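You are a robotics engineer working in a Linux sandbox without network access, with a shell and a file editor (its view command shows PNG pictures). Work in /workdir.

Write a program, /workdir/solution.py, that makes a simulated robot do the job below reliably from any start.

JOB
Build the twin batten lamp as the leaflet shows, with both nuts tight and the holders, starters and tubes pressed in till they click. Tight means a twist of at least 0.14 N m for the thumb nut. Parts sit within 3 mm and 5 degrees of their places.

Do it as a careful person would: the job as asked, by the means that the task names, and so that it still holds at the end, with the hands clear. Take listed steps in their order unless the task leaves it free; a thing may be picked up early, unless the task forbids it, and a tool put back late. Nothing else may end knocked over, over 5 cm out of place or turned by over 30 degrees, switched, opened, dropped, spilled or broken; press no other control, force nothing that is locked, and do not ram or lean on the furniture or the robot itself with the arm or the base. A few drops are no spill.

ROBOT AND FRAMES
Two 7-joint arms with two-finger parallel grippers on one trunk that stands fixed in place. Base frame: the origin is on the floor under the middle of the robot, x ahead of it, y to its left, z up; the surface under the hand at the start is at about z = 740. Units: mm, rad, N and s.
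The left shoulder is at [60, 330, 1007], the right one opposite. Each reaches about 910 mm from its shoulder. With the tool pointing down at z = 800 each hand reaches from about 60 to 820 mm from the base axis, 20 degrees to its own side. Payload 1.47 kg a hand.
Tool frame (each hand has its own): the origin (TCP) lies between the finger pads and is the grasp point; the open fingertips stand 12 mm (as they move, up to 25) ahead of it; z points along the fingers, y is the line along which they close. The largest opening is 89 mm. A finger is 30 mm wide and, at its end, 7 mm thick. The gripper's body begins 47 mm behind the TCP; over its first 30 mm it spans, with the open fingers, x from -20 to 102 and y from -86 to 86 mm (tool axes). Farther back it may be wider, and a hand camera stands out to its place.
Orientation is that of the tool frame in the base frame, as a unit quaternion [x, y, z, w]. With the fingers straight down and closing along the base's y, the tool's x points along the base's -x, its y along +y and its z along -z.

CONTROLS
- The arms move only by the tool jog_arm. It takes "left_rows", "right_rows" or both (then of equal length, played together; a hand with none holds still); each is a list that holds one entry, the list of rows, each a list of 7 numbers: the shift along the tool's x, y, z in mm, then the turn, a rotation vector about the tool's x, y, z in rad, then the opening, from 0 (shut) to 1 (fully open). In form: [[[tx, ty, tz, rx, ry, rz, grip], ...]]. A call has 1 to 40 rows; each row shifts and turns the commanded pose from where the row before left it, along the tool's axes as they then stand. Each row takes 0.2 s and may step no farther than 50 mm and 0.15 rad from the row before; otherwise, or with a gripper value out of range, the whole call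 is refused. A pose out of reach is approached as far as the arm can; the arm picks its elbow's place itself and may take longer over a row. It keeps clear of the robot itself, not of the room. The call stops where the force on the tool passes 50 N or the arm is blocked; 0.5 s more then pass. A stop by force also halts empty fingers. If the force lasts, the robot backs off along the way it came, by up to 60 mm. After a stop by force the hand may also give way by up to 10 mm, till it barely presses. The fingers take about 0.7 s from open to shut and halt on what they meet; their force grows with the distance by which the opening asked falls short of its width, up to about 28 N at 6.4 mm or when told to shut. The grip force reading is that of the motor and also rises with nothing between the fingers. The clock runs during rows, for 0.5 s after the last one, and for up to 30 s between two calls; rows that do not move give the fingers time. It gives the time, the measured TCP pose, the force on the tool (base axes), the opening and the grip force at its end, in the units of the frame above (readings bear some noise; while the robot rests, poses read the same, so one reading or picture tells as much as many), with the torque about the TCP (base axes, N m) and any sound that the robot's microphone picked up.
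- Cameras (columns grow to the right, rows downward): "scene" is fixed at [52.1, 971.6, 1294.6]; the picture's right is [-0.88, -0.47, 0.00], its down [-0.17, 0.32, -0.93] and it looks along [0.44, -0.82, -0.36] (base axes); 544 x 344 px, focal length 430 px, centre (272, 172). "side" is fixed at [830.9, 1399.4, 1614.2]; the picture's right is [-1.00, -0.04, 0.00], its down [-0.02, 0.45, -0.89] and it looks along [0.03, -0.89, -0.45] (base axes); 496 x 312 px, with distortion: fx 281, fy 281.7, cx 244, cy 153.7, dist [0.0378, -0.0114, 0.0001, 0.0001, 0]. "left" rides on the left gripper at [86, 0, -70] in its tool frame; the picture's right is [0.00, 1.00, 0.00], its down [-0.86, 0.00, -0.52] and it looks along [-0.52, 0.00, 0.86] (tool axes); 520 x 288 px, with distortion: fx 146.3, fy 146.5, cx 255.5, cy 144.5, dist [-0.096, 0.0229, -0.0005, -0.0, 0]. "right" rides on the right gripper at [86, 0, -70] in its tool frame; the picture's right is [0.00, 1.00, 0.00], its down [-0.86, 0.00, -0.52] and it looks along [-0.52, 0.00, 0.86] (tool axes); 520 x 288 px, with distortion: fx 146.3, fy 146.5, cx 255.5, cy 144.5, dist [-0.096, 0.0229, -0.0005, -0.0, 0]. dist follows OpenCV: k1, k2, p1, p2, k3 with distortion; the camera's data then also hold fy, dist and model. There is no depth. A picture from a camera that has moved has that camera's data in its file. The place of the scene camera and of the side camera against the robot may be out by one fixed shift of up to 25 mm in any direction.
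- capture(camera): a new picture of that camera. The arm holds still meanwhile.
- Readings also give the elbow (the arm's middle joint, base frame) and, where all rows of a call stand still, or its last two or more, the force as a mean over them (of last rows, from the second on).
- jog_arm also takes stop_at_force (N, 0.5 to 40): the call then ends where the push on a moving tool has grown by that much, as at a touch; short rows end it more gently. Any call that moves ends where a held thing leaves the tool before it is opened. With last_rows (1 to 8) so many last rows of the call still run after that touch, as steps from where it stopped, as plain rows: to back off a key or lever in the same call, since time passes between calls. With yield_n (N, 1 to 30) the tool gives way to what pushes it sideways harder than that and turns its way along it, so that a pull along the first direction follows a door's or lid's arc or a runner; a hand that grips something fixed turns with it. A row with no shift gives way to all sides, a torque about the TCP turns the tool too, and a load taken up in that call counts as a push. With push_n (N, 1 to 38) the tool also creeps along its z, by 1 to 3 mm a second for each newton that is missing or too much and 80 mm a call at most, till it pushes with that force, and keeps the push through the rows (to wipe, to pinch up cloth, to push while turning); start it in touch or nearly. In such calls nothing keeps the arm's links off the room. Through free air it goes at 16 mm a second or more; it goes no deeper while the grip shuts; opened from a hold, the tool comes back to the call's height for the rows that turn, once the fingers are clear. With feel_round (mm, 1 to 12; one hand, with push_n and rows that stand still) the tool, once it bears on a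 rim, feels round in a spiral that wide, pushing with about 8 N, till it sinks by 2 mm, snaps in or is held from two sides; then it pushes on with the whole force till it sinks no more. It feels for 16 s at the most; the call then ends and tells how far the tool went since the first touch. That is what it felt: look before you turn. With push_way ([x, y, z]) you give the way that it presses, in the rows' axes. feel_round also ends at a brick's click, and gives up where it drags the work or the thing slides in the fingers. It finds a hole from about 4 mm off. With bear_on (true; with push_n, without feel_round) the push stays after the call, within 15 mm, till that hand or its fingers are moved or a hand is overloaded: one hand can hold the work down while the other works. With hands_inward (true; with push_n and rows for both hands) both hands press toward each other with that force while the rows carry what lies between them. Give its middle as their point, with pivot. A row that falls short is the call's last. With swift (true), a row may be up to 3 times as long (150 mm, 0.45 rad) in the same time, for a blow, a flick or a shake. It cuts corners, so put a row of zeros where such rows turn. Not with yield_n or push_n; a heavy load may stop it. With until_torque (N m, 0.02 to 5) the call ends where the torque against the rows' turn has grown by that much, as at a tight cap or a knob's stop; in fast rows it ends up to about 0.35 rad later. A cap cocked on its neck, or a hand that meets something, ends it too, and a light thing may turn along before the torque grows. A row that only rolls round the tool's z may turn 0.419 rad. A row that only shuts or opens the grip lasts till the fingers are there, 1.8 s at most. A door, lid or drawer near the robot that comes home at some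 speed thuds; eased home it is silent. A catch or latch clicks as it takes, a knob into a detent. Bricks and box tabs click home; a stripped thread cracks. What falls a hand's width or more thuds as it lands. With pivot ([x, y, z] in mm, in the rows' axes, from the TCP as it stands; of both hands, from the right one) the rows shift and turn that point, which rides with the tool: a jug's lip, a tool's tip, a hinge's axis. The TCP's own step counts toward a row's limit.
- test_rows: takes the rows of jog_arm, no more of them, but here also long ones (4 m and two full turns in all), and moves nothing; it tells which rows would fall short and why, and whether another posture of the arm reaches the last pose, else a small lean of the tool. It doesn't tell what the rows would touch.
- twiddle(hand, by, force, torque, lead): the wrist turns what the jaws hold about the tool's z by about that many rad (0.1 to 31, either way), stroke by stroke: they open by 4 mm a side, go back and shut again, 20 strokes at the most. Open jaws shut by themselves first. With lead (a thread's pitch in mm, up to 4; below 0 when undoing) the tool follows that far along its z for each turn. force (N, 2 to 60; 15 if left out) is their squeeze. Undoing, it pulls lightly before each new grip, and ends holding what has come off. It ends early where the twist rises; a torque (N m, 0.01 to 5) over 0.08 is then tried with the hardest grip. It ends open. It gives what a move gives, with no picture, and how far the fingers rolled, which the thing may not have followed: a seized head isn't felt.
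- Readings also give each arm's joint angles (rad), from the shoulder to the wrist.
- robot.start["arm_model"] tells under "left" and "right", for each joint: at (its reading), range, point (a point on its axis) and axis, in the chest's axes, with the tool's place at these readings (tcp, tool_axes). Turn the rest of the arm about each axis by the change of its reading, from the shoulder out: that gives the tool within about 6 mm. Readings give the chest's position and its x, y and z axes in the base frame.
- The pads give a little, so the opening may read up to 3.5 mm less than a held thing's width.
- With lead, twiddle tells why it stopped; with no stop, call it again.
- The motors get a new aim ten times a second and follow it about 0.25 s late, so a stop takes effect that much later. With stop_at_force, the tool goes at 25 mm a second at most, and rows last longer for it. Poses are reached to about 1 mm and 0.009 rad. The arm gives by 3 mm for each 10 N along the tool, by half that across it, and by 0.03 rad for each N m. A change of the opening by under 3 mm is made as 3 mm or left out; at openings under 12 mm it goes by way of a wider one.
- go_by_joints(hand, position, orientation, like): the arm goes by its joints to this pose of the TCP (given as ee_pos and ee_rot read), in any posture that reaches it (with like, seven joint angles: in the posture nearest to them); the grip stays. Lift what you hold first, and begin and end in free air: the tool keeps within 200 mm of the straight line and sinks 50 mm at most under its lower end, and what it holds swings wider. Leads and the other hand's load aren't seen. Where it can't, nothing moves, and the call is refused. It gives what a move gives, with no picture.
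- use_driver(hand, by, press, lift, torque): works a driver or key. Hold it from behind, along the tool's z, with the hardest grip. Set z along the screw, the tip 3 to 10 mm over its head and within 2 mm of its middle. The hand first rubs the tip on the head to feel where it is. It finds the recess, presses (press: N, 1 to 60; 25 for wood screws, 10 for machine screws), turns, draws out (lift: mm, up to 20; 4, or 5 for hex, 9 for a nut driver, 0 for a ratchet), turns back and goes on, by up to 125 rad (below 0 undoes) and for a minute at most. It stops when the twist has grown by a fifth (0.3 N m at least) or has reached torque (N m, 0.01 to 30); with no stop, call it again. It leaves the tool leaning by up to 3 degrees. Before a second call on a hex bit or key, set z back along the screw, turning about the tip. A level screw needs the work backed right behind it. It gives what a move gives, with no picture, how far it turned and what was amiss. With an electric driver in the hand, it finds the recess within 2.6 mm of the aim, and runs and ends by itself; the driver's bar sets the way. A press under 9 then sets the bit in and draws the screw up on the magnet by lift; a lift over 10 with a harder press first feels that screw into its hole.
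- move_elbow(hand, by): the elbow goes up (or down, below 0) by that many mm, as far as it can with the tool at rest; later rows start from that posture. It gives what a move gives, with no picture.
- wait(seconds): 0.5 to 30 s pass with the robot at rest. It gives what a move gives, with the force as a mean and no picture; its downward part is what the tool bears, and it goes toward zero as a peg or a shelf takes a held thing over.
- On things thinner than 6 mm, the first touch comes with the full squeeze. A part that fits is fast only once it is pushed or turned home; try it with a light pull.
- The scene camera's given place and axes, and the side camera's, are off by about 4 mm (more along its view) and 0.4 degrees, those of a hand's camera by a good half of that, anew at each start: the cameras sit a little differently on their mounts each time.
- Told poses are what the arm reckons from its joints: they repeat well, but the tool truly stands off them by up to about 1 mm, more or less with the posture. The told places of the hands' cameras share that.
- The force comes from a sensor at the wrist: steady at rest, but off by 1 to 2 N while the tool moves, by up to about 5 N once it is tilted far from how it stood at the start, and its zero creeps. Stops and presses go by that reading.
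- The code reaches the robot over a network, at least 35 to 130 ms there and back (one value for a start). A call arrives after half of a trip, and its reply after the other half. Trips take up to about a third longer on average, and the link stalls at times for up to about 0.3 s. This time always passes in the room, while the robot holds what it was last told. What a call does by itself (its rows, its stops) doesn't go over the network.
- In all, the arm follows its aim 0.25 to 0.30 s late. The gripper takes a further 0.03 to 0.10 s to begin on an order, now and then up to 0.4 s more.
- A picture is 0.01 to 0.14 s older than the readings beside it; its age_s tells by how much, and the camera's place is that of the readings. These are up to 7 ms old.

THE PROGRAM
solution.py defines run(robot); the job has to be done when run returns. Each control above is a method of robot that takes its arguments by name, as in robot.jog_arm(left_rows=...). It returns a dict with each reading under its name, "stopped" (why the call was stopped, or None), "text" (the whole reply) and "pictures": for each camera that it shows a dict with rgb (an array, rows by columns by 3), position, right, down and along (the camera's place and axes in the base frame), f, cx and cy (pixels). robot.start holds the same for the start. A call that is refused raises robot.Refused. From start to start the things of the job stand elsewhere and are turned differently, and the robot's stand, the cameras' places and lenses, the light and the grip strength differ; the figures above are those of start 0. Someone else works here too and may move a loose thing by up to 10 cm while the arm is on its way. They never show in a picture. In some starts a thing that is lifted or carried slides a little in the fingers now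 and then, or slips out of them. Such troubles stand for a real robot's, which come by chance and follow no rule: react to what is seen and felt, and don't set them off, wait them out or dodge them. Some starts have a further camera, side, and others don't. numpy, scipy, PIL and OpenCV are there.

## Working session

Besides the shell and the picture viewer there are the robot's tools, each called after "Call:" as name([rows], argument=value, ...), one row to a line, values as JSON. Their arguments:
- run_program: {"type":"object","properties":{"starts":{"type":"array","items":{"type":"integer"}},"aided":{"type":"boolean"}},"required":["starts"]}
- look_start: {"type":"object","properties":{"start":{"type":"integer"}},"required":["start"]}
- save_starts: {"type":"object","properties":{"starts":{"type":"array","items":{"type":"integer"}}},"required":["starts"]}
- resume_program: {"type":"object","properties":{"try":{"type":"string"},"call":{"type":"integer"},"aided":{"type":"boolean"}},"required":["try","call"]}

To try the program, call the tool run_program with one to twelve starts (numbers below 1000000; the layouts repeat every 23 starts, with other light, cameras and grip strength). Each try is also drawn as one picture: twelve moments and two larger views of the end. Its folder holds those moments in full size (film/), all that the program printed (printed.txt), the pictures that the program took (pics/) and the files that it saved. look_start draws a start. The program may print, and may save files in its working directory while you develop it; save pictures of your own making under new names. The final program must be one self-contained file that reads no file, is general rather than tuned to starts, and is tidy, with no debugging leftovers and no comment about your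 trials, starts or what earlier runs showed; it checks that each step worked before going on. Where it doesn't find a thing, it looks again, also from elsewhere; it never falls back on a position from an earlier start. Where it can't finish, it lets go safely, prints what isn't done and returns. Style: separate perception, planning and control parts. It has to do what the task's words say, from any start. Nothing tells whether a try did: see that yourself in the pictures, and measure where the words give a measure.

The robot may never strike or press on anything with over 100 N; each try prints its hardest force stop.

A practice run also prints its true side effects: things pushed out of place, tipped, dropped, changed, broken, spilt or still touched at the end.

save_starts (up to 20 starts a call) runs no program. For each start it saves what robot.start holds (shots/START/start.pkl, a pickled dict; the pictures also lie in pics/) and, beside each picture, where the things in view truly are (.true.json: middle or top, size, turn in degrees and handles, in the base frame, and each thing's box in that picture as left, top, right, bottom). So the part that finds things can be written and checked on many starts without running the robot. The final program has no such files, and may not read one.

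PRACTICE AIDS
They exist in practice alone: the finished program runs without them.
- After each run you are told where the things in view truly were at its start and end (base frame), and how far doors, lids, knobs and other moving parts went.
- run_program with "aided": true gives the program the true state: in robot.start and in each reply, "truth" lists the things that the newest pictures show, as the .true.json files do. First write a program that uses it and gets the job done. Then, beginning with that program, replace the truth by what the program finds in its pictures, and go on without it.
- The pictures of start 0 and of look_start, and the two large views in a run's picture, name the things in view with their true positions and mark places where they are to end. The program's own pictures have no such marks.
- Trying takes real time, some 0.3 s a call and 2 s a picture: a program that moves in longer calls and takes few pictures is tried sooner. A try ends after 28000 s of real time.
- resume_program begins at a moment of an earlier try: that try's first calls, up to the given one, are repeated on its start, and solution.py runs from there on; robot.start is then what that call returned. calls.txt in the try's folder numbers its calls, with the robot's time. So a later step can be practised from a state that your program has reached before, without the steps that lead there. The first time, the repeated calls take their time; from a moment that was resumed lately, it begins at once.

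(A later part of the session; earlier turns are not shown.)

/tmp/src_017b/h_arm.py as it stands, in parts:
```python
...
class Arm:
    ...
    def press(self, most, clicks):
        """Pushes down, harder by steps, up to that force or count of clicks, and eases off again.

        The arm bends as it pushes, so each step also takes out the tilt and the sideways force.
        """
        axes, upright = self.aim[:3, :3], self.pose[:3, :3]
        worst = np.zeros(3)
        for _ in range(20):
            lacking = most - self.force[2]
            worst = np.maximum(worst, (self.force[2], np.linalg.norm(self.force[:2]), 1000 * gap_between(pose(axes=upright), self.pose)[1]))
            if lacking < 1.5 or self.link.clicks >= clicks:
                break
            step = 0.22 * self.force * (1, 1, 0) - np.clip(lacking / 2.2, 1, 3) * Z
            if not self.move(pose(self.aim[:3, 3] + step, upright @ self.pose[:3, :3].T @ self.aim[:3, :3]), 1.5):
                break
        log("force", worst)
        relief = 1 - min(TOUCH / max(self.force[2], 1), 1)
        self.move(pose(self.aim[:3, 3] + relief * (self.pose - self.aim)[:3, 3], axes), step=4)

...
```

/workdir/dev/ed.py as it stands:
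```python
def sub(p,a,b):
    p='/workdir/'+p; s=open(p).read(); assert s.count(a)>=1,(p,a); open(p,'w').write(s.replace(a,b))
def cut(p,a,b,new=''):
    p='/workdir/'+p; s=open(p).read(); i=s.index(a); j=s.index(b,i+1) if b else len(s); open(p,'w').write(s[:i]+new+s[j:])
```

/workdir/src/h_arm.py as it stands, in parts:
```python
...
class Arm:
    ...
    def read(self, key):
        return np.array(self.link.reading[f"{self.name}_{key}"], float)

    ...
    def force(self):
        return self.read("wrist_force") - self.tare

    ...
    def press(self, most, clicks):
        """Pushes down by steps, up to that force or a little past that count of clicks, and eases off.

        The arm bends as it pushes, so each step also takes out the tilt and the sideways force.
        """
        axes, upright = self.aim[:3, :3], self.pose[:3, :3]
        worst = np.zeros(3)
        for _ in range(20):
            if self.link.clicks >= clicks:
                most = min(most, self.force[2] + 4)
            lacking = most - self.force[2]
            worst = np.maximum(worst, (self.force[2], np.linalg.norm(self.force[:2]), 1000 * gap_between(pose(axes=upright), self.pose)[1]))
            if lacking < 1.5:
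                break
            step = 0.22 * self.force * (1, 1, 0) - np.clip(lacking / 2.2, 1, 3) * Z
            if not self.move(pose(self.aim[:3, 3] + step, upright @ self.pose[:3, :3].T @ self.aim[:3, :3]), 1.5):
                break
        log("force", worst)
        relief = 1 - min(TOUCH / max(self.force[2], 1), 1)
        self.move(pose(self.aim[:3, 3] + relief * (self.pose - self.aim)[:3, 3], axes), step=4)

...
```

View /workdir/runs/020_start58/film.png

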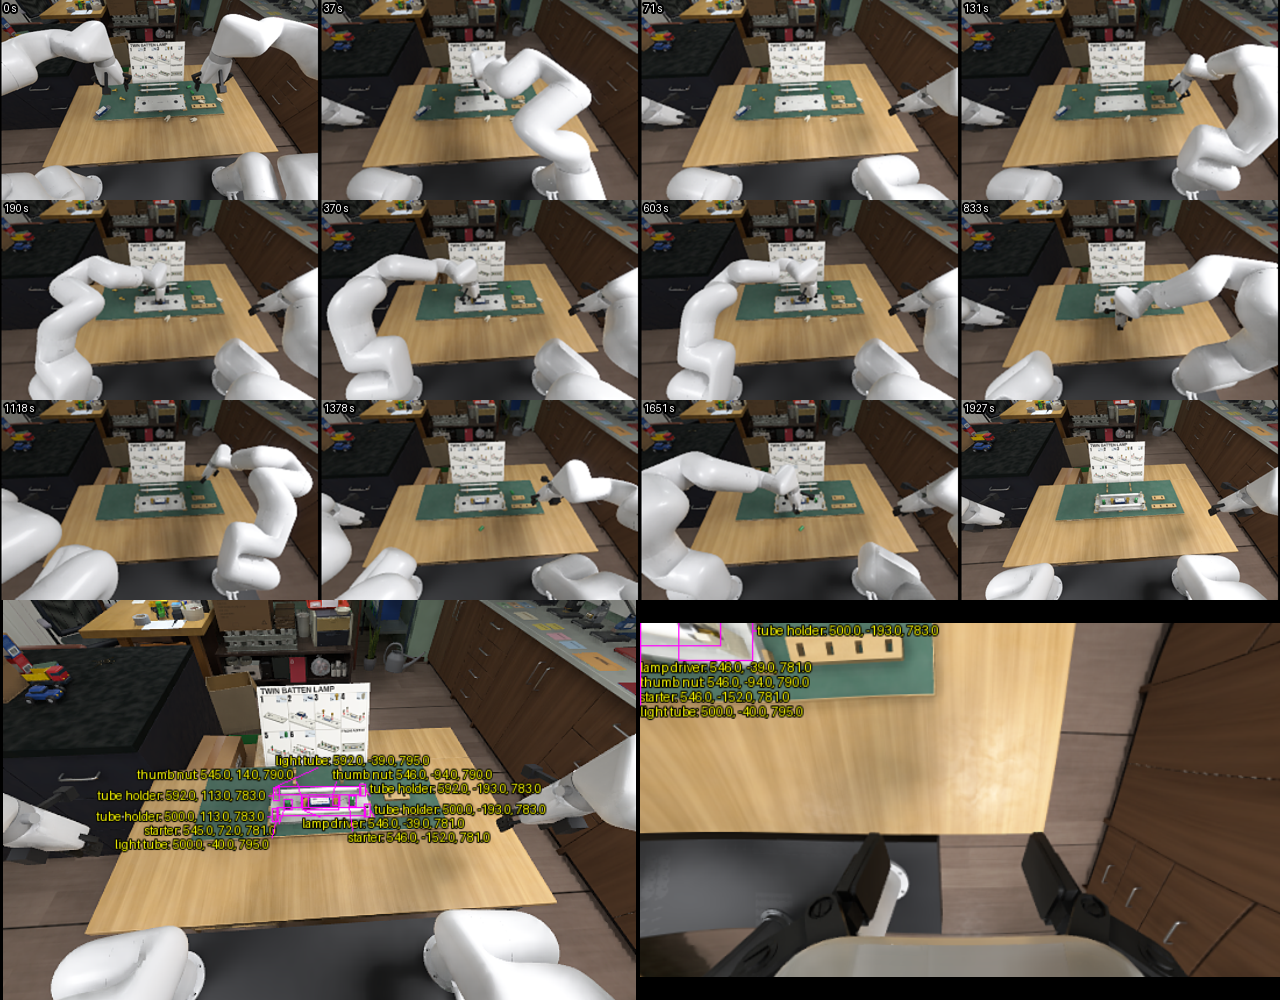

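```bash
cd /workdir; sed -n '503,521p' runs/020_start59/spy.txt | cut -c1-130; echo; sed -n '543,553p' runs/020_start61/spy.txt | cut -c1-130; echo; grep -h "hold\|tube" /tmp/sm020.txt | grep -o "F[0-9]*/[0-9]* P[+-][-0-9.]*" | tr '\n' ' ' | cut -c1-1400
```

```text
503 jog_ l 1198.4 rt2485 [540.6, -32.8, 820.7] F [-0.2, -0.1, -1.2] w 20.7 {'stop_at_force': 6} 
504 capture left
505 jog_ l 1199.6 rt2487 [541.4, -39.2, 820.2] F [-0.2, 0.1, -1.6] w 20.7  
506 jog_ l 1202.5 rt2491 [541.5, -39.6, 810.0] F [-0.4, 0.3, -1.0] w 20.7 {'stop_at_force': 4.0} ["stopped in row 11 (left hand): 
507 jog_ l 1203.2 rt2492 [540.9, -39.5, 813.3] F [0.0, 0.0, -1.6] w 20.7  
508 jog_ l 1204.4 rt2493 [541.1, -32.4, 814.6] F [-0.2, -0.2, -1.3] w 20.7  
509 jog_ l 1207.3 rt2499 [541.0, -33.0, 803.4] F [-0.3, 0.1, -0.5] w 20.7 {'stop_at_force': 4.0} ["stopped in row 12 (left hand): 
510 jog_ l 1208.5 rt2502 [541.1, -33.0, 803.2] F [-1.7, 1.5, 4.8] w 20.7  
511 jog_ l 1209.7 rt2504 [541.1, -32.8, 803.1] F [-2.0, 1.2, 9.4] w 20.7  
512 jog_ l 1210.9 rt2507 [540.9, -33.1, 803.1] F [-3.5, 3.2, 15.1] w 20.7  
513 jog_ l 1212.0 rt2510 [541.2, -33.0, 803.0] F [-3.0, 3.2, 19.0] w 20.7  
514 jog_ l 1213.2 rt2513 [541.5, -32.7, 802.9] F [-3.3, 3.0, 23.1] w 20.7  
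515 jog_ l 1214.2 rt2515 [541.0, -33.0, 802.3] F [-3.7, 6.6, 25.0] w 20.7  ['heard: snap']
516 jog_ l 1215.1 rt2518 [541.1, -33.1, 802.1] F [2.3, -4.4, 16.6] w 20.7  
517 jog_ l 1216.1 rt2521 [541.8, -34.1, 801.1] F [-5.1, 0.8, 36.8] w 20.7  ['heard: pop']
518 jog_ l 1217.7 rt2525 [541.9, -34.4, 800.7] F [-1.6, 0.7, 1.7] w 20.7  
519 jog_ l 1219.5 rt2529 [541.9, -34.4, 800.7] F [-0.1, 0.0, -1.4] w 30.0  ['heard: snap']
520 jog_ l 1221.0 rt2530 [542.0, -33.6, 874.3] F [0.0, -0.3, -1.7] w 30.0  
521 go_b l 1223.5 rt2532 [457.0, -64.7, 876.8] F [-0.1, 0.2, -1.2] w 30.0 {'dq': 0.02, 'q': [-0.204, 0.422, 0.944, 2.108, 0.052, 0

543 jog_ l 1279.3 rt2397 [539.8, -32.7, 812.9] F [0.3, -0.7, -0.7] w 20.8  
544 jog_ l 1282.4 rt2402 [539.9, -33.2, 802.1] F [0.6, -0.9, 0.1] w 20.8 {'stop_at_force': 4.0} ["stopped in row 12 (left hand): t
545 jog_ l 1283.7 rt2406 [540.1, -33.3, 802.0] F [-0.4, 1.0, 5.2] w 20.8  
546 jog_ l 1285.0 rt2409 [540.1, -33.4, 801.9] F [-0.4, 2.2, 9.2] w 20.8  
547 jog_ l 1286.3 rt2413 [540.5, -34.1, 801.9] F [-1.2, 0.3, 16.0] w 20.8  
548 jog_ l 1287.6 rt2416 [540.6, -34.2, 801.1] F [-2.1, 8.1, 14.1] w 20.8  ['heard: snap']
549 jog_ l 1288.7 rt2420 [540.3, -35.3, 800.9] F [-1.2, 2.3, 16.2] w 21.1  ['heard: pop']
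550 jog_ l 1289.6 rt2422 [540.5, -35.2, 801.4] F [2.0, -4.6, 20.0] w 21.1  
551 jog_ l 1291.1 rt2426 [540.3, -34.9, 801.8] F [0.6, -0.1, 4.4] w 21.1  
552 jog_ l 1292.6 rt2428 [540.2, -34.8, 802.0] F [0.3, -0.3, -0.7] w 30.1  
553 jog_ l 1294.5 rt2430 [539.6, -33.8, 873.7] F [0.4, -0.9, -0.5] w 30.1  

F16/3 P+-0.1 F15/3 P+-0.1 F18/4 P+-0.1 F22/3 P+-0.1 F27/6 P+-1.9 F19/6 P+-1.3 F19/3 P+-0.2 F21/3 P+0.0 F23/3 P+-0.2 F14/5 P+0.1 F25/6 P+-0.3 F26/7 P+0.8 F14/3 P+-0.2 F16/3 P+-0.3 F19/3 P+-0.2 F16/3 P+0.2 F15/4 P+-0.4 F17/5 P+1.3 F22/2 P+0.0 F24/4 P+-0.1 F24/5 P+-0.0 F24/5 P+-0.2 F23/4 P+-0.5 F20/5 P+-0.8 F21/3 P+-0.0 F17/3 P+0.1 F19/4 P+0.0 F24/4 P+-0.2 F13/4 P+-1.9 F28/5 P+0.7 F18/3 P+-0.1 F22/4 P+0.1 F14/3 P+-0.2 F18/4 P+0.1 F17/4 P+-0.4 F23/5 P+-0.8 F25/4 P+-0.2 F17/3 P+-0.1 F12/3 P+0.0 F20/4 P+0.1 F26/7 P+-1.0 F19/4 P+1.6 F22/5 P+-0.5 F18/4 P+-0.0 F19/3 P+-0.0 F14/4 P+0.2 F20/6 P+1.3 F22/4 P+0.6 F24/3 P+0.2 F20/4 P+-0.1 F20/4 P+-0.1 F15/3 P+-0.3 F17/5 P+-0.6 F19/4 P+-0.6 F17/3 P+-0.4 F20/3 P+0.1 F14/4 P+0.0 F18/3 P+-0.2 F18/5 P+-1.8 F22/6 P+0.1 F26/5 P+0.1 F16/2 P+-0.1 F24/4 P+-0.3 F27/5 P+-0.3 F25/7 P+-0.1 F20/5 P+-1.0 F17/3 P+0.1 F30/4 P+-0.4 F23/4 P+-0.2 F20/4 P+-0.3 F24/6 P+-0.8 F26/5 P+-0.8 
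```

```bash
cd /workdir; python3 - <<'E'
exec(open('/workdir/dev/ed.py').read())
sub('src/h_arm.py','''"""Pushes down by steps, up to that force or a little past that count of clicks, and eases off.''','''"""Pushes down, harder by steps, up to that force or count of clicks, and eases off again.''')
sub('src/h_arm.py','''            if self.link.clicks >= clicks:
                most = min(most, self.force[2] + 4)
''','')
sub('src/h_arm.py','if lacking < 1.5:','if lacking < 1.5 or self.link.clicks >= clicks:')
E
cat dev/caps.py | head -12; sed -n '603,615p' runs/020_start64/spy.txt | cut -c1-110; sed -n '438,444p' runs/020_start62/spy.txt | cut -c1-110; grep -E "^4[3-7][0-9] " runs/020_start62/log.txt | cut -c1-120; python3 dev/caps.py "020s64:604,609 020s62:435,440" 1 0 2
```

```text
# usage: caps.py run n1,n2,.. [k] [box] [cols]
exec(open('/workdir/dev/pre.py').read())
K={k.name:k for k in (DRIVER,NUT,HOLDER,STARTER,TUBE)}
ims=[]; k=int(sys.argv[2]); box=int(sys.argv[3]); cols=int(sys.argv[4])
for spec in sys.argv[1].split():
  r,ns=spec.split(':'); d=glob.glob('/workdir/runs/'+r.replace('s','_start'))[0]; cams={}
  for h in HANDS:
    c,T=load(f'{d}/cal_{h}.pkl'); cams[h]=Camera.__new__(Camera); cams[h].__dict__.update(c)
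  have=sorted(int(f.split('_')[-1][:-4]) for f in glob.glob(d+'/cap_*.pkl'))
  for n in ns.split(','):
    n=min(have,key=lambda m:abs(m-int(n))); p=load(f'{d}/cap_{n:04d}.pkl'); v=mkview(p,cams); t=p['tag']; th=[]
    if isinstance(t,tuple): th=[(K[t[1]].shape,t[2] if t[0] in('pre','check') else v.tool@inverse(t[2]),t[0]!='pre')]
603 go_b l 1435.2 rt2911 [736.3, 59.8, 827.4] F [-0.9, 0.1, 0.9] w 33.9 {'dq': 0.02, 'q': [0.417, 0.77, -0.021
604 capture left
605 jog_ l 1438.1 rt2913 [759.5, 59.4, 787.7] F [-0.8, 0.0, 0.3] w 33.9 {'stop_at_force': 6} 
606 jog_ l 1439.1 rt2915 [759.7, 59.6, 787.9] F [-0.8, 0.0, 0.6] w 16.0  
607 jog_ l 1440.4 rt2917 [759.2, 59.8, 836.7] F [-0.2, -0.2, 0.2] w 16.0  
608 go_b l 1442.2 rt2920 [645.9, 60.9, 864.6] F [4.5, 0.6, -0.1] w 18.4 {'dq': 0.03, 'q': [0.346, 0.773, 0.115
609 capture left
610 jog_ l 1443.4 rt2923 [646.0, 61.1, 864.3] F [4.5, -0.1, 0.0] w 18.9  
611 jog_ l 1444.5 rt2925 [642.2, 59.6, 891.5] F [0.5, 0.3, -0.5] w 16.0  
612 go_b l 1446.4 rt2927 [758.4, 59.7, 833.3] F [-0.4, -0.1, 0.1] w 16.0 {'dq': 0.03, 'q': [0.456, 0.829, -0.0
613 jog_ l 1448.3 rt2931 [759.3, 60.9, 817.0] F [-0.7, 0.3, 0.5] w 16.0 {'stop_at_force': 4.0} ["stopped in ro
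614 jog_ l 1449.3 rt2933 [758.6, 59.7, 817.3] F [-0.4, 0.0, 0.7] w 24.8  
615 jog_ l 1451.2 rt2934 [721.1, 59.6, 881.8] F [-0.8, 0.2, 0.3] w 24.8  
438 jog_ l 1085.5 rt2219 [354.6, 62.2, 816.9] F [0.8, 0.1, 0.1] w 39.2  
439 go_b l 1088.2 rt2221 [462.9, 119.7, 816.0] F [0.7, 0.0, -0.2] w 39.2 {'dq': 0.04, 'q': [0.375, 0.255, 0.08
440 capture left
441 jog_ l 1091.0 rt2224 [457.1, 118.5, 772.1] F [0.8, 0.0, 0.1] w 39.2 {'stop_at_force': 6} 
442 jog_ l 1092.2 rt2225 [457.0, 118.6, 772.3] F [0.9, -0.1, -0.1] w 0.0  
443 jog_ l 1093.5 rt2226 [457.0, 118.6, 772.2] F [0.9, -0.1, 0.0] w 38.9  
444 jog_ l 1097.7 rt2229 [456.7, 119.2, 859.6] F [0.9, 0.1, -0.2] w 38.9 {'stop_at_force': 15} 
437 t1054 starter near [455. 111. 750.] seen with score 0.72 False
437 t1054 == starter left None 21 39 [454.74 110.33 750.36]
440 t1088 pre 0.8 [ 0.22  0.12 -0.03]
443 t1093 SETBACK the fingers missed the starter
460 t1121 follow 0.81 [0.3  0.3  0.65]
464 t1127 starter near [483. 167. 750.] seen with score 0.75 False
468 t1135 starter near [484. 167. 750.] seen with score 0.78 False
468 t1135 == starter left (0, 112.0, 0) 21 39 [484.85 167.51 750.15]
472 t1144 pre 0.67 [-0.1  -0.85  0.07]
478 t1154 gauge 0.83 [ 0.18 -0.06  0.18 -0.19 -0.26 -0.44] None
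```

View /tmp/a.png

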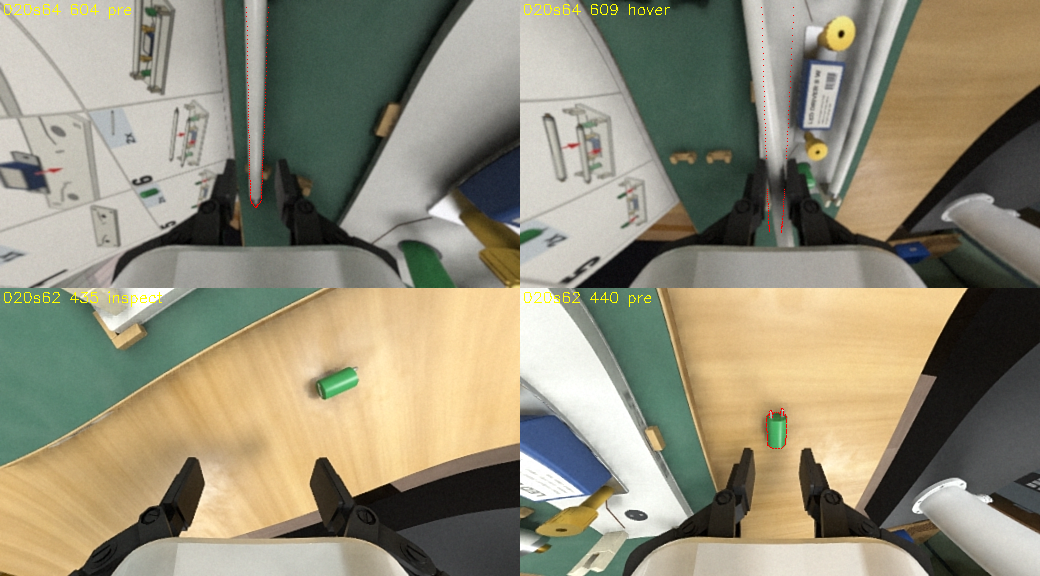

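```bash
cd /workdir && wc -l src/* && cat src/j_skills.py
```

```text
   97 src/a_geometry.py
  132 src/b_shapes.py
  257 src/c_kit.py
  182 src/d1_vision.py
  220 src/d2_find.py
   92 src/e_kinematics.py
  108 src/f_paths.py
  229 src/g_transfers.py
  169 src/h_arm.py
  178 src/i_cell.py
  238 src/j_skills.py
  120 src/k_job.py
 2022 total


# ======================================================================================
# Control: taking, fitting and tightening the parts
# ======================================================================================

TIGHT = 0.22    # N m to which the thumb nuts are turned


@dataclass
class Entry:
    """How a part goes into its seat; heights are those over its seated pose."""
    rim: float              # where it bears if it misses
    lowest: float           # between these it has gone in
    highest: float
    play: float             # how far aside it may be for that
    push: float             # N with which the hand then presses it home
    beside: tuple = None    # the way to a level face next to the seat, on which its height can be felt


ENTRIES = {DRIVER: Entry(STUD_TOP, -6, 4, 0.7, 8),
           NUT: Entry(STUD_TOP - FLANGE_TOP, 3.3, 6.5, 0.5, 0, (12.5, 0, 0)),
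           HOLDER: Entry(9, -2, 7.9, 1.0, 34, (0, 13, 0)),
           STARTER: Entry(8, -2, 4.5, 0.7, 30, (0, 7, 0)),
           TUBE: Entry(17, -6, 9, 1.2, 34)}


class Handling:
    """Carries out one transfer, and checks each step of it."""

    def __init__(self, cell, transfer):
        self.cell, self.scene, self.arm = cell, cell.scene, transfer.arm
        self.part, self.grasp, self.goal, self.seat = transfer.part, transfer.grasp, transfer.goal, transfer.seat
        self.kind, self.hold, self.entry = self.part.kind, self.grasp.hold, ENTRIES[self.part.kind]
        self.home = cell.link.clicks + 1

    @property
    def held(self):
        return Part(self.kind, self.arm.pose @ inverse(self.hold))

    def carry_out(self):
        log("==", self.kind.name, self.arm.name, self.seat, round(self.grasp.width), round(self.grasp.opening), self.part.middle)
        self.cell.engage(self.arm)
        self.scene.failed.append(self.part.pose @ self.hold)
        self.pick()
        try:
            self.arm.shift(50 * Z)
            self.check_grip()
            if self.seat:
                self.fit()
            else:
                self.lay_down(self.scene.tray @ self.goal)
        except Setback:
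            self.put_back()
            raise
        self.scene.failed.pop()

    def pick(self):
        arm, part, tool = self.arm, self.part, self.part.pose @ self.hold
        arm.set_opening(self.grasp.opening)
        arm.travel(tool @ pose(-APPROACH * Z), self.cell.boxes(arm), tool)
        tag("pre", self.kind.name, part.pose)
        place, score = glimpse(part, arm.look(), self.scene)
        log("pre", round(score, 2), apply(place, self.kind.middle) - part.middle)
        if score < 0.3:
            raise Setback(f"the {self.kind.name} is not where it was")
        tool = place @ self.hold
        if not arm.move(tool, step=5, force=6):
            log("blocked", apply(inverse(tool), arm.pose[:3, 3]))
            if gap_between(arm.pose, tool)[0] > 3:
                arm.move(arm.aim @ pose(-20 * Z))
                raise Setback(f"the fingers do not get round the {self.kind.name}")
            arm.move(arm.aim @ pose(-0.8 * Z))
        arm.set_opening(0)
        self.hold = shifted(self.hold, self.hold[:3, :3] @ (apply(inverse(tool), arm.pose[:3, 3]) * (1, 0, 1)))
        if abs(arm.opening - self.grasp.width) > 3.5:
            arm.set_opening(max(self.grasp.opening, arm.opening + 4))
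            raise Setback(f"the fingers missed the {self.kind.name}")

    def check_grip(self):
        if abs(self.arm.opening - self.grasp.width) > 4:
            raise Setback(f"the {self.kind.name} has slipped")

    def carry(self, place, by):
        """Brings the part to a pose near its place."""
        tool = place @ self.hold
        carried = apply(inverse(self.hold), self.kind.shape.skin)
        self.arm.travel(shifted(tool, by), self.cell.boxes(self.arm, self.part), tool, carried)
        self.check_grip()

    def let_go(self):
        """Opens a little and rises along the faces of the pads, so that they do not catch the part."""
        self.arm.set_opening(self.arm.opening + RELEASE)
        closing = self.arm.aim[:3, 1]
        self.arm.shift(75 * unit(Z - closing * closing[2]), step=15)

    def lay_down(self, place):
        self.carry(place, 45 * Z)
        if not (self.arm.lower(36, step=5) or self.arm.lower(20, step=1.5)):
            raise Setback(f"there is nothing to lay the {self.kind.name} on")
        log("laid", round(self.held.pose[2, 3] - place[2, 3], 1))
        self.part.pose = place
        self.let_go()

    def put_back(self):
        if self.arm.grip == 0:
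            self.arm.set_opening(0)
            self.arm.shift(30 * Z)
            if abs(self.arm.opening - self.grasp.width) < 4:
                self.lay_down(self.part.pose)

    def fit(self):
        link, part = self.cell.link, self.part
        for _ in range(2):
            self.measure_hold()
            place = self.hover()
            if self.enter(place):
                break
            self.arm.shift(40 * Z, step=10)
        else:
            raise Setback(f"the {self.kind.name} does not go into its seat")
        self.arm.press(self.entry.push, self.home)
        log("pressed", link.clicks >= self.home, self.held.pose[:3, 3] - place[:3, 3])
        part.pose, part.seat = self.scene.tray @ self.goal, self.seat
        self.scene.loose.remove(part)
        self.scene.fitted.append(part)
        self.let_go()
        part.fast = link.clicks >= self.home or self.kind is DRIVER

    def measure_hold(self):
        """Sees how the part sits in the fingers, if it can against a plain piece of the tray."""
        place, boxes = self.scene.tray @ self.goal, self.scene.without(self.part).boxes()
        sight = place[:3, 3] - (place @ self.hold @ self.arm.camera.mount)[:3, 3]
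        plain = apply(self.scene.tray, np.copysign((40, 105, 0), self.seat) * [(1, 1, 1), (-1, 1, 1)])
        ways = plain - place[:3, 3] + 60 * sight / sight[2] if self.entry.beside else []
        ways = [way for way in ways if reaches(self.arm, shifted(place @ self.hold, way), boxes)]
        self.carry(place, ways[0] if ways else APPROACH * Z)
        tag("hover", self.kind.name, self.hold)
        hold, score = gauge(self.kind, self.arm.look(), self.hold)
        log("gauge", round(score, 2), untwist(self.hold @ inverse(hold)) * [1, 1, 1, 57, 57, 57], dev_truth(self.held))
        room = placing_room((place @ hold)[None], self.grasp.width, boxes)[0]
        slide = gap_between(inverse(self.hold), inverse(hold))[0]
        if score < np.interp(slide, (2, 8), (0.35, 0.5)) or room < 0 or not reaches(self.arm, place @ hold, boxes):
            log("room", room)
            raise Setback(f"the {self.kind.name} sits badly in the fingers")
        self.hold = hold

    def hover(self):
        """Brings the part close over its seat; gives the seat's pose as it is seen from there."""
        tool = self.scene.tray @ self.goal @ self.hold
        self.arm.move(shifted(tool, (self.arm.aim[2, 3] - tool[2, 3]) * Z))
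        if not self.arm.move(shifted(tool, (self.entry.rim + 10) * Z), step=5, force=6):
            raise Setback(f"something is in the way of the {self.kind.name}")
        tag("seat", self.kind.name, self.hold)
        return self.cell.tray_in(self.arm.look(), [self.held]) @ self.goal

    def touch(self, place, aside):
        """Lowers the part, that far aside of its place, till it touches; gives its offset from the place."""
        start = shifted(place @ self.hold, aside + (self.entry.rim + 4) * Z)
        rise = start[2, 3] - self.arm.aim[2, 3]
        if rise > 0:
            self.arm.shift(rise * Z, step=4)
        self.arm.move(shifted(start, max(-rise, 0) * Z), step=3)
        self.arm.lower(self.entry.rim + 12 + max(-rise, 0))
        self.check_grip()
        log("touch", np.array(aside), self.held.pose[:3, 3] - place[:3, 3])
        return self.held.pose[:3, 3] - place[:3, 3]

    def feel_level(self, place):
        """Touches down beside the seat, which tells how far along the line of sight the part is held."""
        outward = self.scene.tray[:3, :3] @ np.copysign(self.entry.beside, self.seat)
        tools = np.array([shifted(place @ self.hold, side) for side in (-outward, outward)])
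        inner, outer = hand_room(tools, self.grasp.width, self.scene.without(self.part).boxes())
        side = -outward if inner >= min(outer, 3) else outward
        too_high = self.touch(place, side)[2] + self.kind.shape.corners[:, 2].min()
        eye = (self.hold @ self.arm.camera.mount)[:3, 3]
        self.hold = shifted(self.hold, too_high * eye / eye[2])

    def enter(self, place):
        """Feels for the seat by light touches; tells whether the part has gone in."""
        entry, misses, drift = self.entry, [], np.zeros(3)
        if entry.beside:
            self.feel_level(place)
        for _ in range(16):
            aim = plan_probe(misses, entry.play) - drift
            offset = self.touch(place, aim)
            if entry.highest < offset[2] < entry.rim - 0.45:    # it bears on the chamfer
                self.arm.press(11, self.home)
                log("coax", self.held.pose[:3, 3] - place[:3, 3])
            if entry.lowest < self.held.pose[2, 3] - place[2, 3] < entry.highest:
                return True
            misses.append(offset * (1, 1, 0))
            drift += 0.6 * (misses[-1] - aim - drift)
        return False


def come_down_on(cell, point, opening, roll_room=0.0):
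    """Brings a hand upright over a point of the tray; gives the arm and the pose with its fingertips there."""
    plan = plan_from_above(cell.arms.values(), apply(cell.scene.tray, point), opening, cell.scene.boxes(), roll_room)
    if plan is None:
        raise Setback("no hand gets over the part")
    arm, tool = plan
    cell.engage(arm).set_opening(opening)
    arm.travel(shifted(tool, 40 * Z), cell.boxes(arm), tool)
    tag("above")
    return arm, cell.tray_in(arm.look()) @ inverse(cell.scene.tray) @ tool


def tighten(cell, nut):
    """Runs a nut down its stud till the twist rises, and tries it again to see that it stays."""
    arm, tool = come_down_on(cell, np.add(nut.seat, 32 * Z), 40, roll_room=1.0)
    if not arm.move(tool, step=5, force=6):
        raise Setback("the fingers do not get round the thumb nut")
    for _ in range(8):
        reading = cell.link.call("twiddle", hand=arm.name, by=31, force=15, torque=TIGHT, lead=0.8)
        arm.aim, arm.grip = arm.pose, arm.opening
        log("twiddle", reading["fingers rolled"], reading["stopped"], arm.pose[:3, 3] - tool[:3, 3], arm.joints)
        nut.fast = "torque asked" in (reading["stopped"] or "") and abs(reading["fingers rolled"]) < 0.5
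        if nut.fast:
            break
    arm.set_opening(40)
    arm.shift(50 * Z, step=15)


def press_home(cell, part):
    """Presses on a part with shut fingers, where it has not clicked in the hand."""
    top, home = part.kind.shape.corners[:, 2].max(), cell.link.clicks + 1
    for along in (110, -110) if part.kind is TUBE else (0, 0):
        arm, tool = come_down_on(cell, np.add(part.seat, (0, along, top)), 0)
        arm.move(shifted(tool, 14 * Z), step=5, force=TOUCH)
        arm.lower(20)
        arm.press(43, home)
        proud = arm.pose[2, 3] - tool[2, 3]
        log("pressed home", cell.link.clicks >= home, arm.pose[:3, 3] - tool[:3, 3])
        arm.shift(45 * Z, step=15)
        if cell.link.clicks >= home:
            break
    part.fast = cell.link.clicks >= home or proud < 0.8
```

```bash
cd /workdir && cat src/k_job.py
```

```text
# ======================================================================================
# The job, in the leaflet's order
# ======================================================================================

STEPS = (DRIVER, NUT, HOLDER, STARTER, TUBE)
CLIPPED = (HOLDER, STARTER, TUBE)
PATIENCE = 12    # setbacks in a row after which a step is given up
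SETBACKS = (Setback, ValueError, cv2.error)    # the last two: a fit or plan that has nothing to go by


class Job:
    def __init__(self, robot):
        self.cell = Workcell(robot)

    def persist(self, action, *arguments):
        """Repeats an action, after a new look round, till it works out."""
        for attempt in range(PATIENCE):
            try:
                if attempt:
                    self.recover()
                return action(*arguments)
            except SETBACKS as setback:
                note(f"Setback: {setback}.")
                log("SETBACK", setback)
        raise Setback("too many setbacks in a row")

    def recover(self):
        for arm in self.cell.arms.values():
            self.cell.free(arm)
        if self.cell.surveys:
            self.cell.survey()

    def build(self):
        tag("cal")
        self.persist(self.cell.calibrate)
        dev_cal(self.cell)
        self.persist(self.cell.survey)
        if any(map(self.cell.scene.missing, STEPS)):
            self.persist(self.cell.survey)
        while self.undone():
            self.persist(self.advance)

    def undone(self):
        """For each step that is not complete, in their order, how many parts it lacks."""
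        scene = self.cell.scene
        done = [part.kind for part in scene.fitted if part.checked] if scene else []
        lacking = {kind: len(kind.seats) - done.count(kind) for kind in STEPS}
        return {kind: count for kind, count in lacking.items() if count}

    def advance(self):
        """Brings the next part into its seat, and makes it fast there."""
        kind, fitted = next(iter(self.undone())), self.cell.scene.fitted
        for _ in range(5):
            part = next((part for part in fitted if part.kind is kind and not part.checked), None)
            if part:
                self.secure(part)
                return self.count_clicks()
            Handling(self.cell, self.next_transfer(kind)).carry_out()
        raise Setback(f"no {kind.name} comes to lie as needed")

    def next_transfer(self, kind):
        """Chooses a part, looks at it afresh and plans for it as it then lies."""
        scene, arms = self.cell.scene, list(self.cell.arms.values())
        parts = [part for part in scene.loose if part.kind is kind]
        if not parts:
            raise Setback(f"no {kind.name} is to be seen")
        while choice := parts and plan_next(arms, parts, scene):
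            tag("inspect")
            if not self.cell.inspect(choice.part, choice.arm):
                raise Setback(f"the {choice.part.kind.name} is not where it was")
            wanted = [choice.part] if choice.part in parts else parts
            transfer = plan_next(arms, wanted, scene)
            if transfer and transfer.part is choice.part:
                return transfer
            parts = [part for part in parts if part not in wanted]
        raise Setback(f"the fingers can get at no {kind.name}")

    def secure(self, part):
        self.cell.check(part)
        if not part.fast:
            (tighten if part.kind is NUT else press_home)(self.cell, part)
            self.cell.check(part)
        if not part.fast:
            part.balks += 1
            if part.balks > 1 and part.kind in CLIPPED:
                self.cell.scene.count_as_loose(part)
            raise Setback(f"the {part.kind.name} is not fast")
        part.checked = True
        note(f"Fitted: {part.kind.name}.")

    def count_clicks(self):
        """Has all clipped parts gone over again if a catch was heard to let go."""
        link, clipped = self.cell.link, [part for part in self.cell.scene.fitted if part.kind in CLIPPED]
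        if all(part.checked for part in clipped) and link.clicks < len(clipped):
            log("RECOUNT", link.clicks, len(clipped))
            link.clicks = len(clipped)
            for part in clipped:
                part.fast = part.checked = False

    def finish(self):
        """Lets go, takes the hands away and tells what is not done."""
        for action, arm in itertools.product((self.cell.free, self.cell.park), self.cell.arms.values()):
            try:
                action(arm)
            except SETBACKS as setback:
                note(f"Setback: {setback}.")
        undone = [f"{count} x {kind.name}" for kind, count in self.undone().items()]
        note(f"Not done: {', '.join(undone)}." if undone else "The lamp is built.")


def run(robot):
    job = Job(robot)
    try:
        job.build()
    except SETBACKS as setback:
        note(f"Giving up: {setback}.")
    finally:
        job.finish()
```

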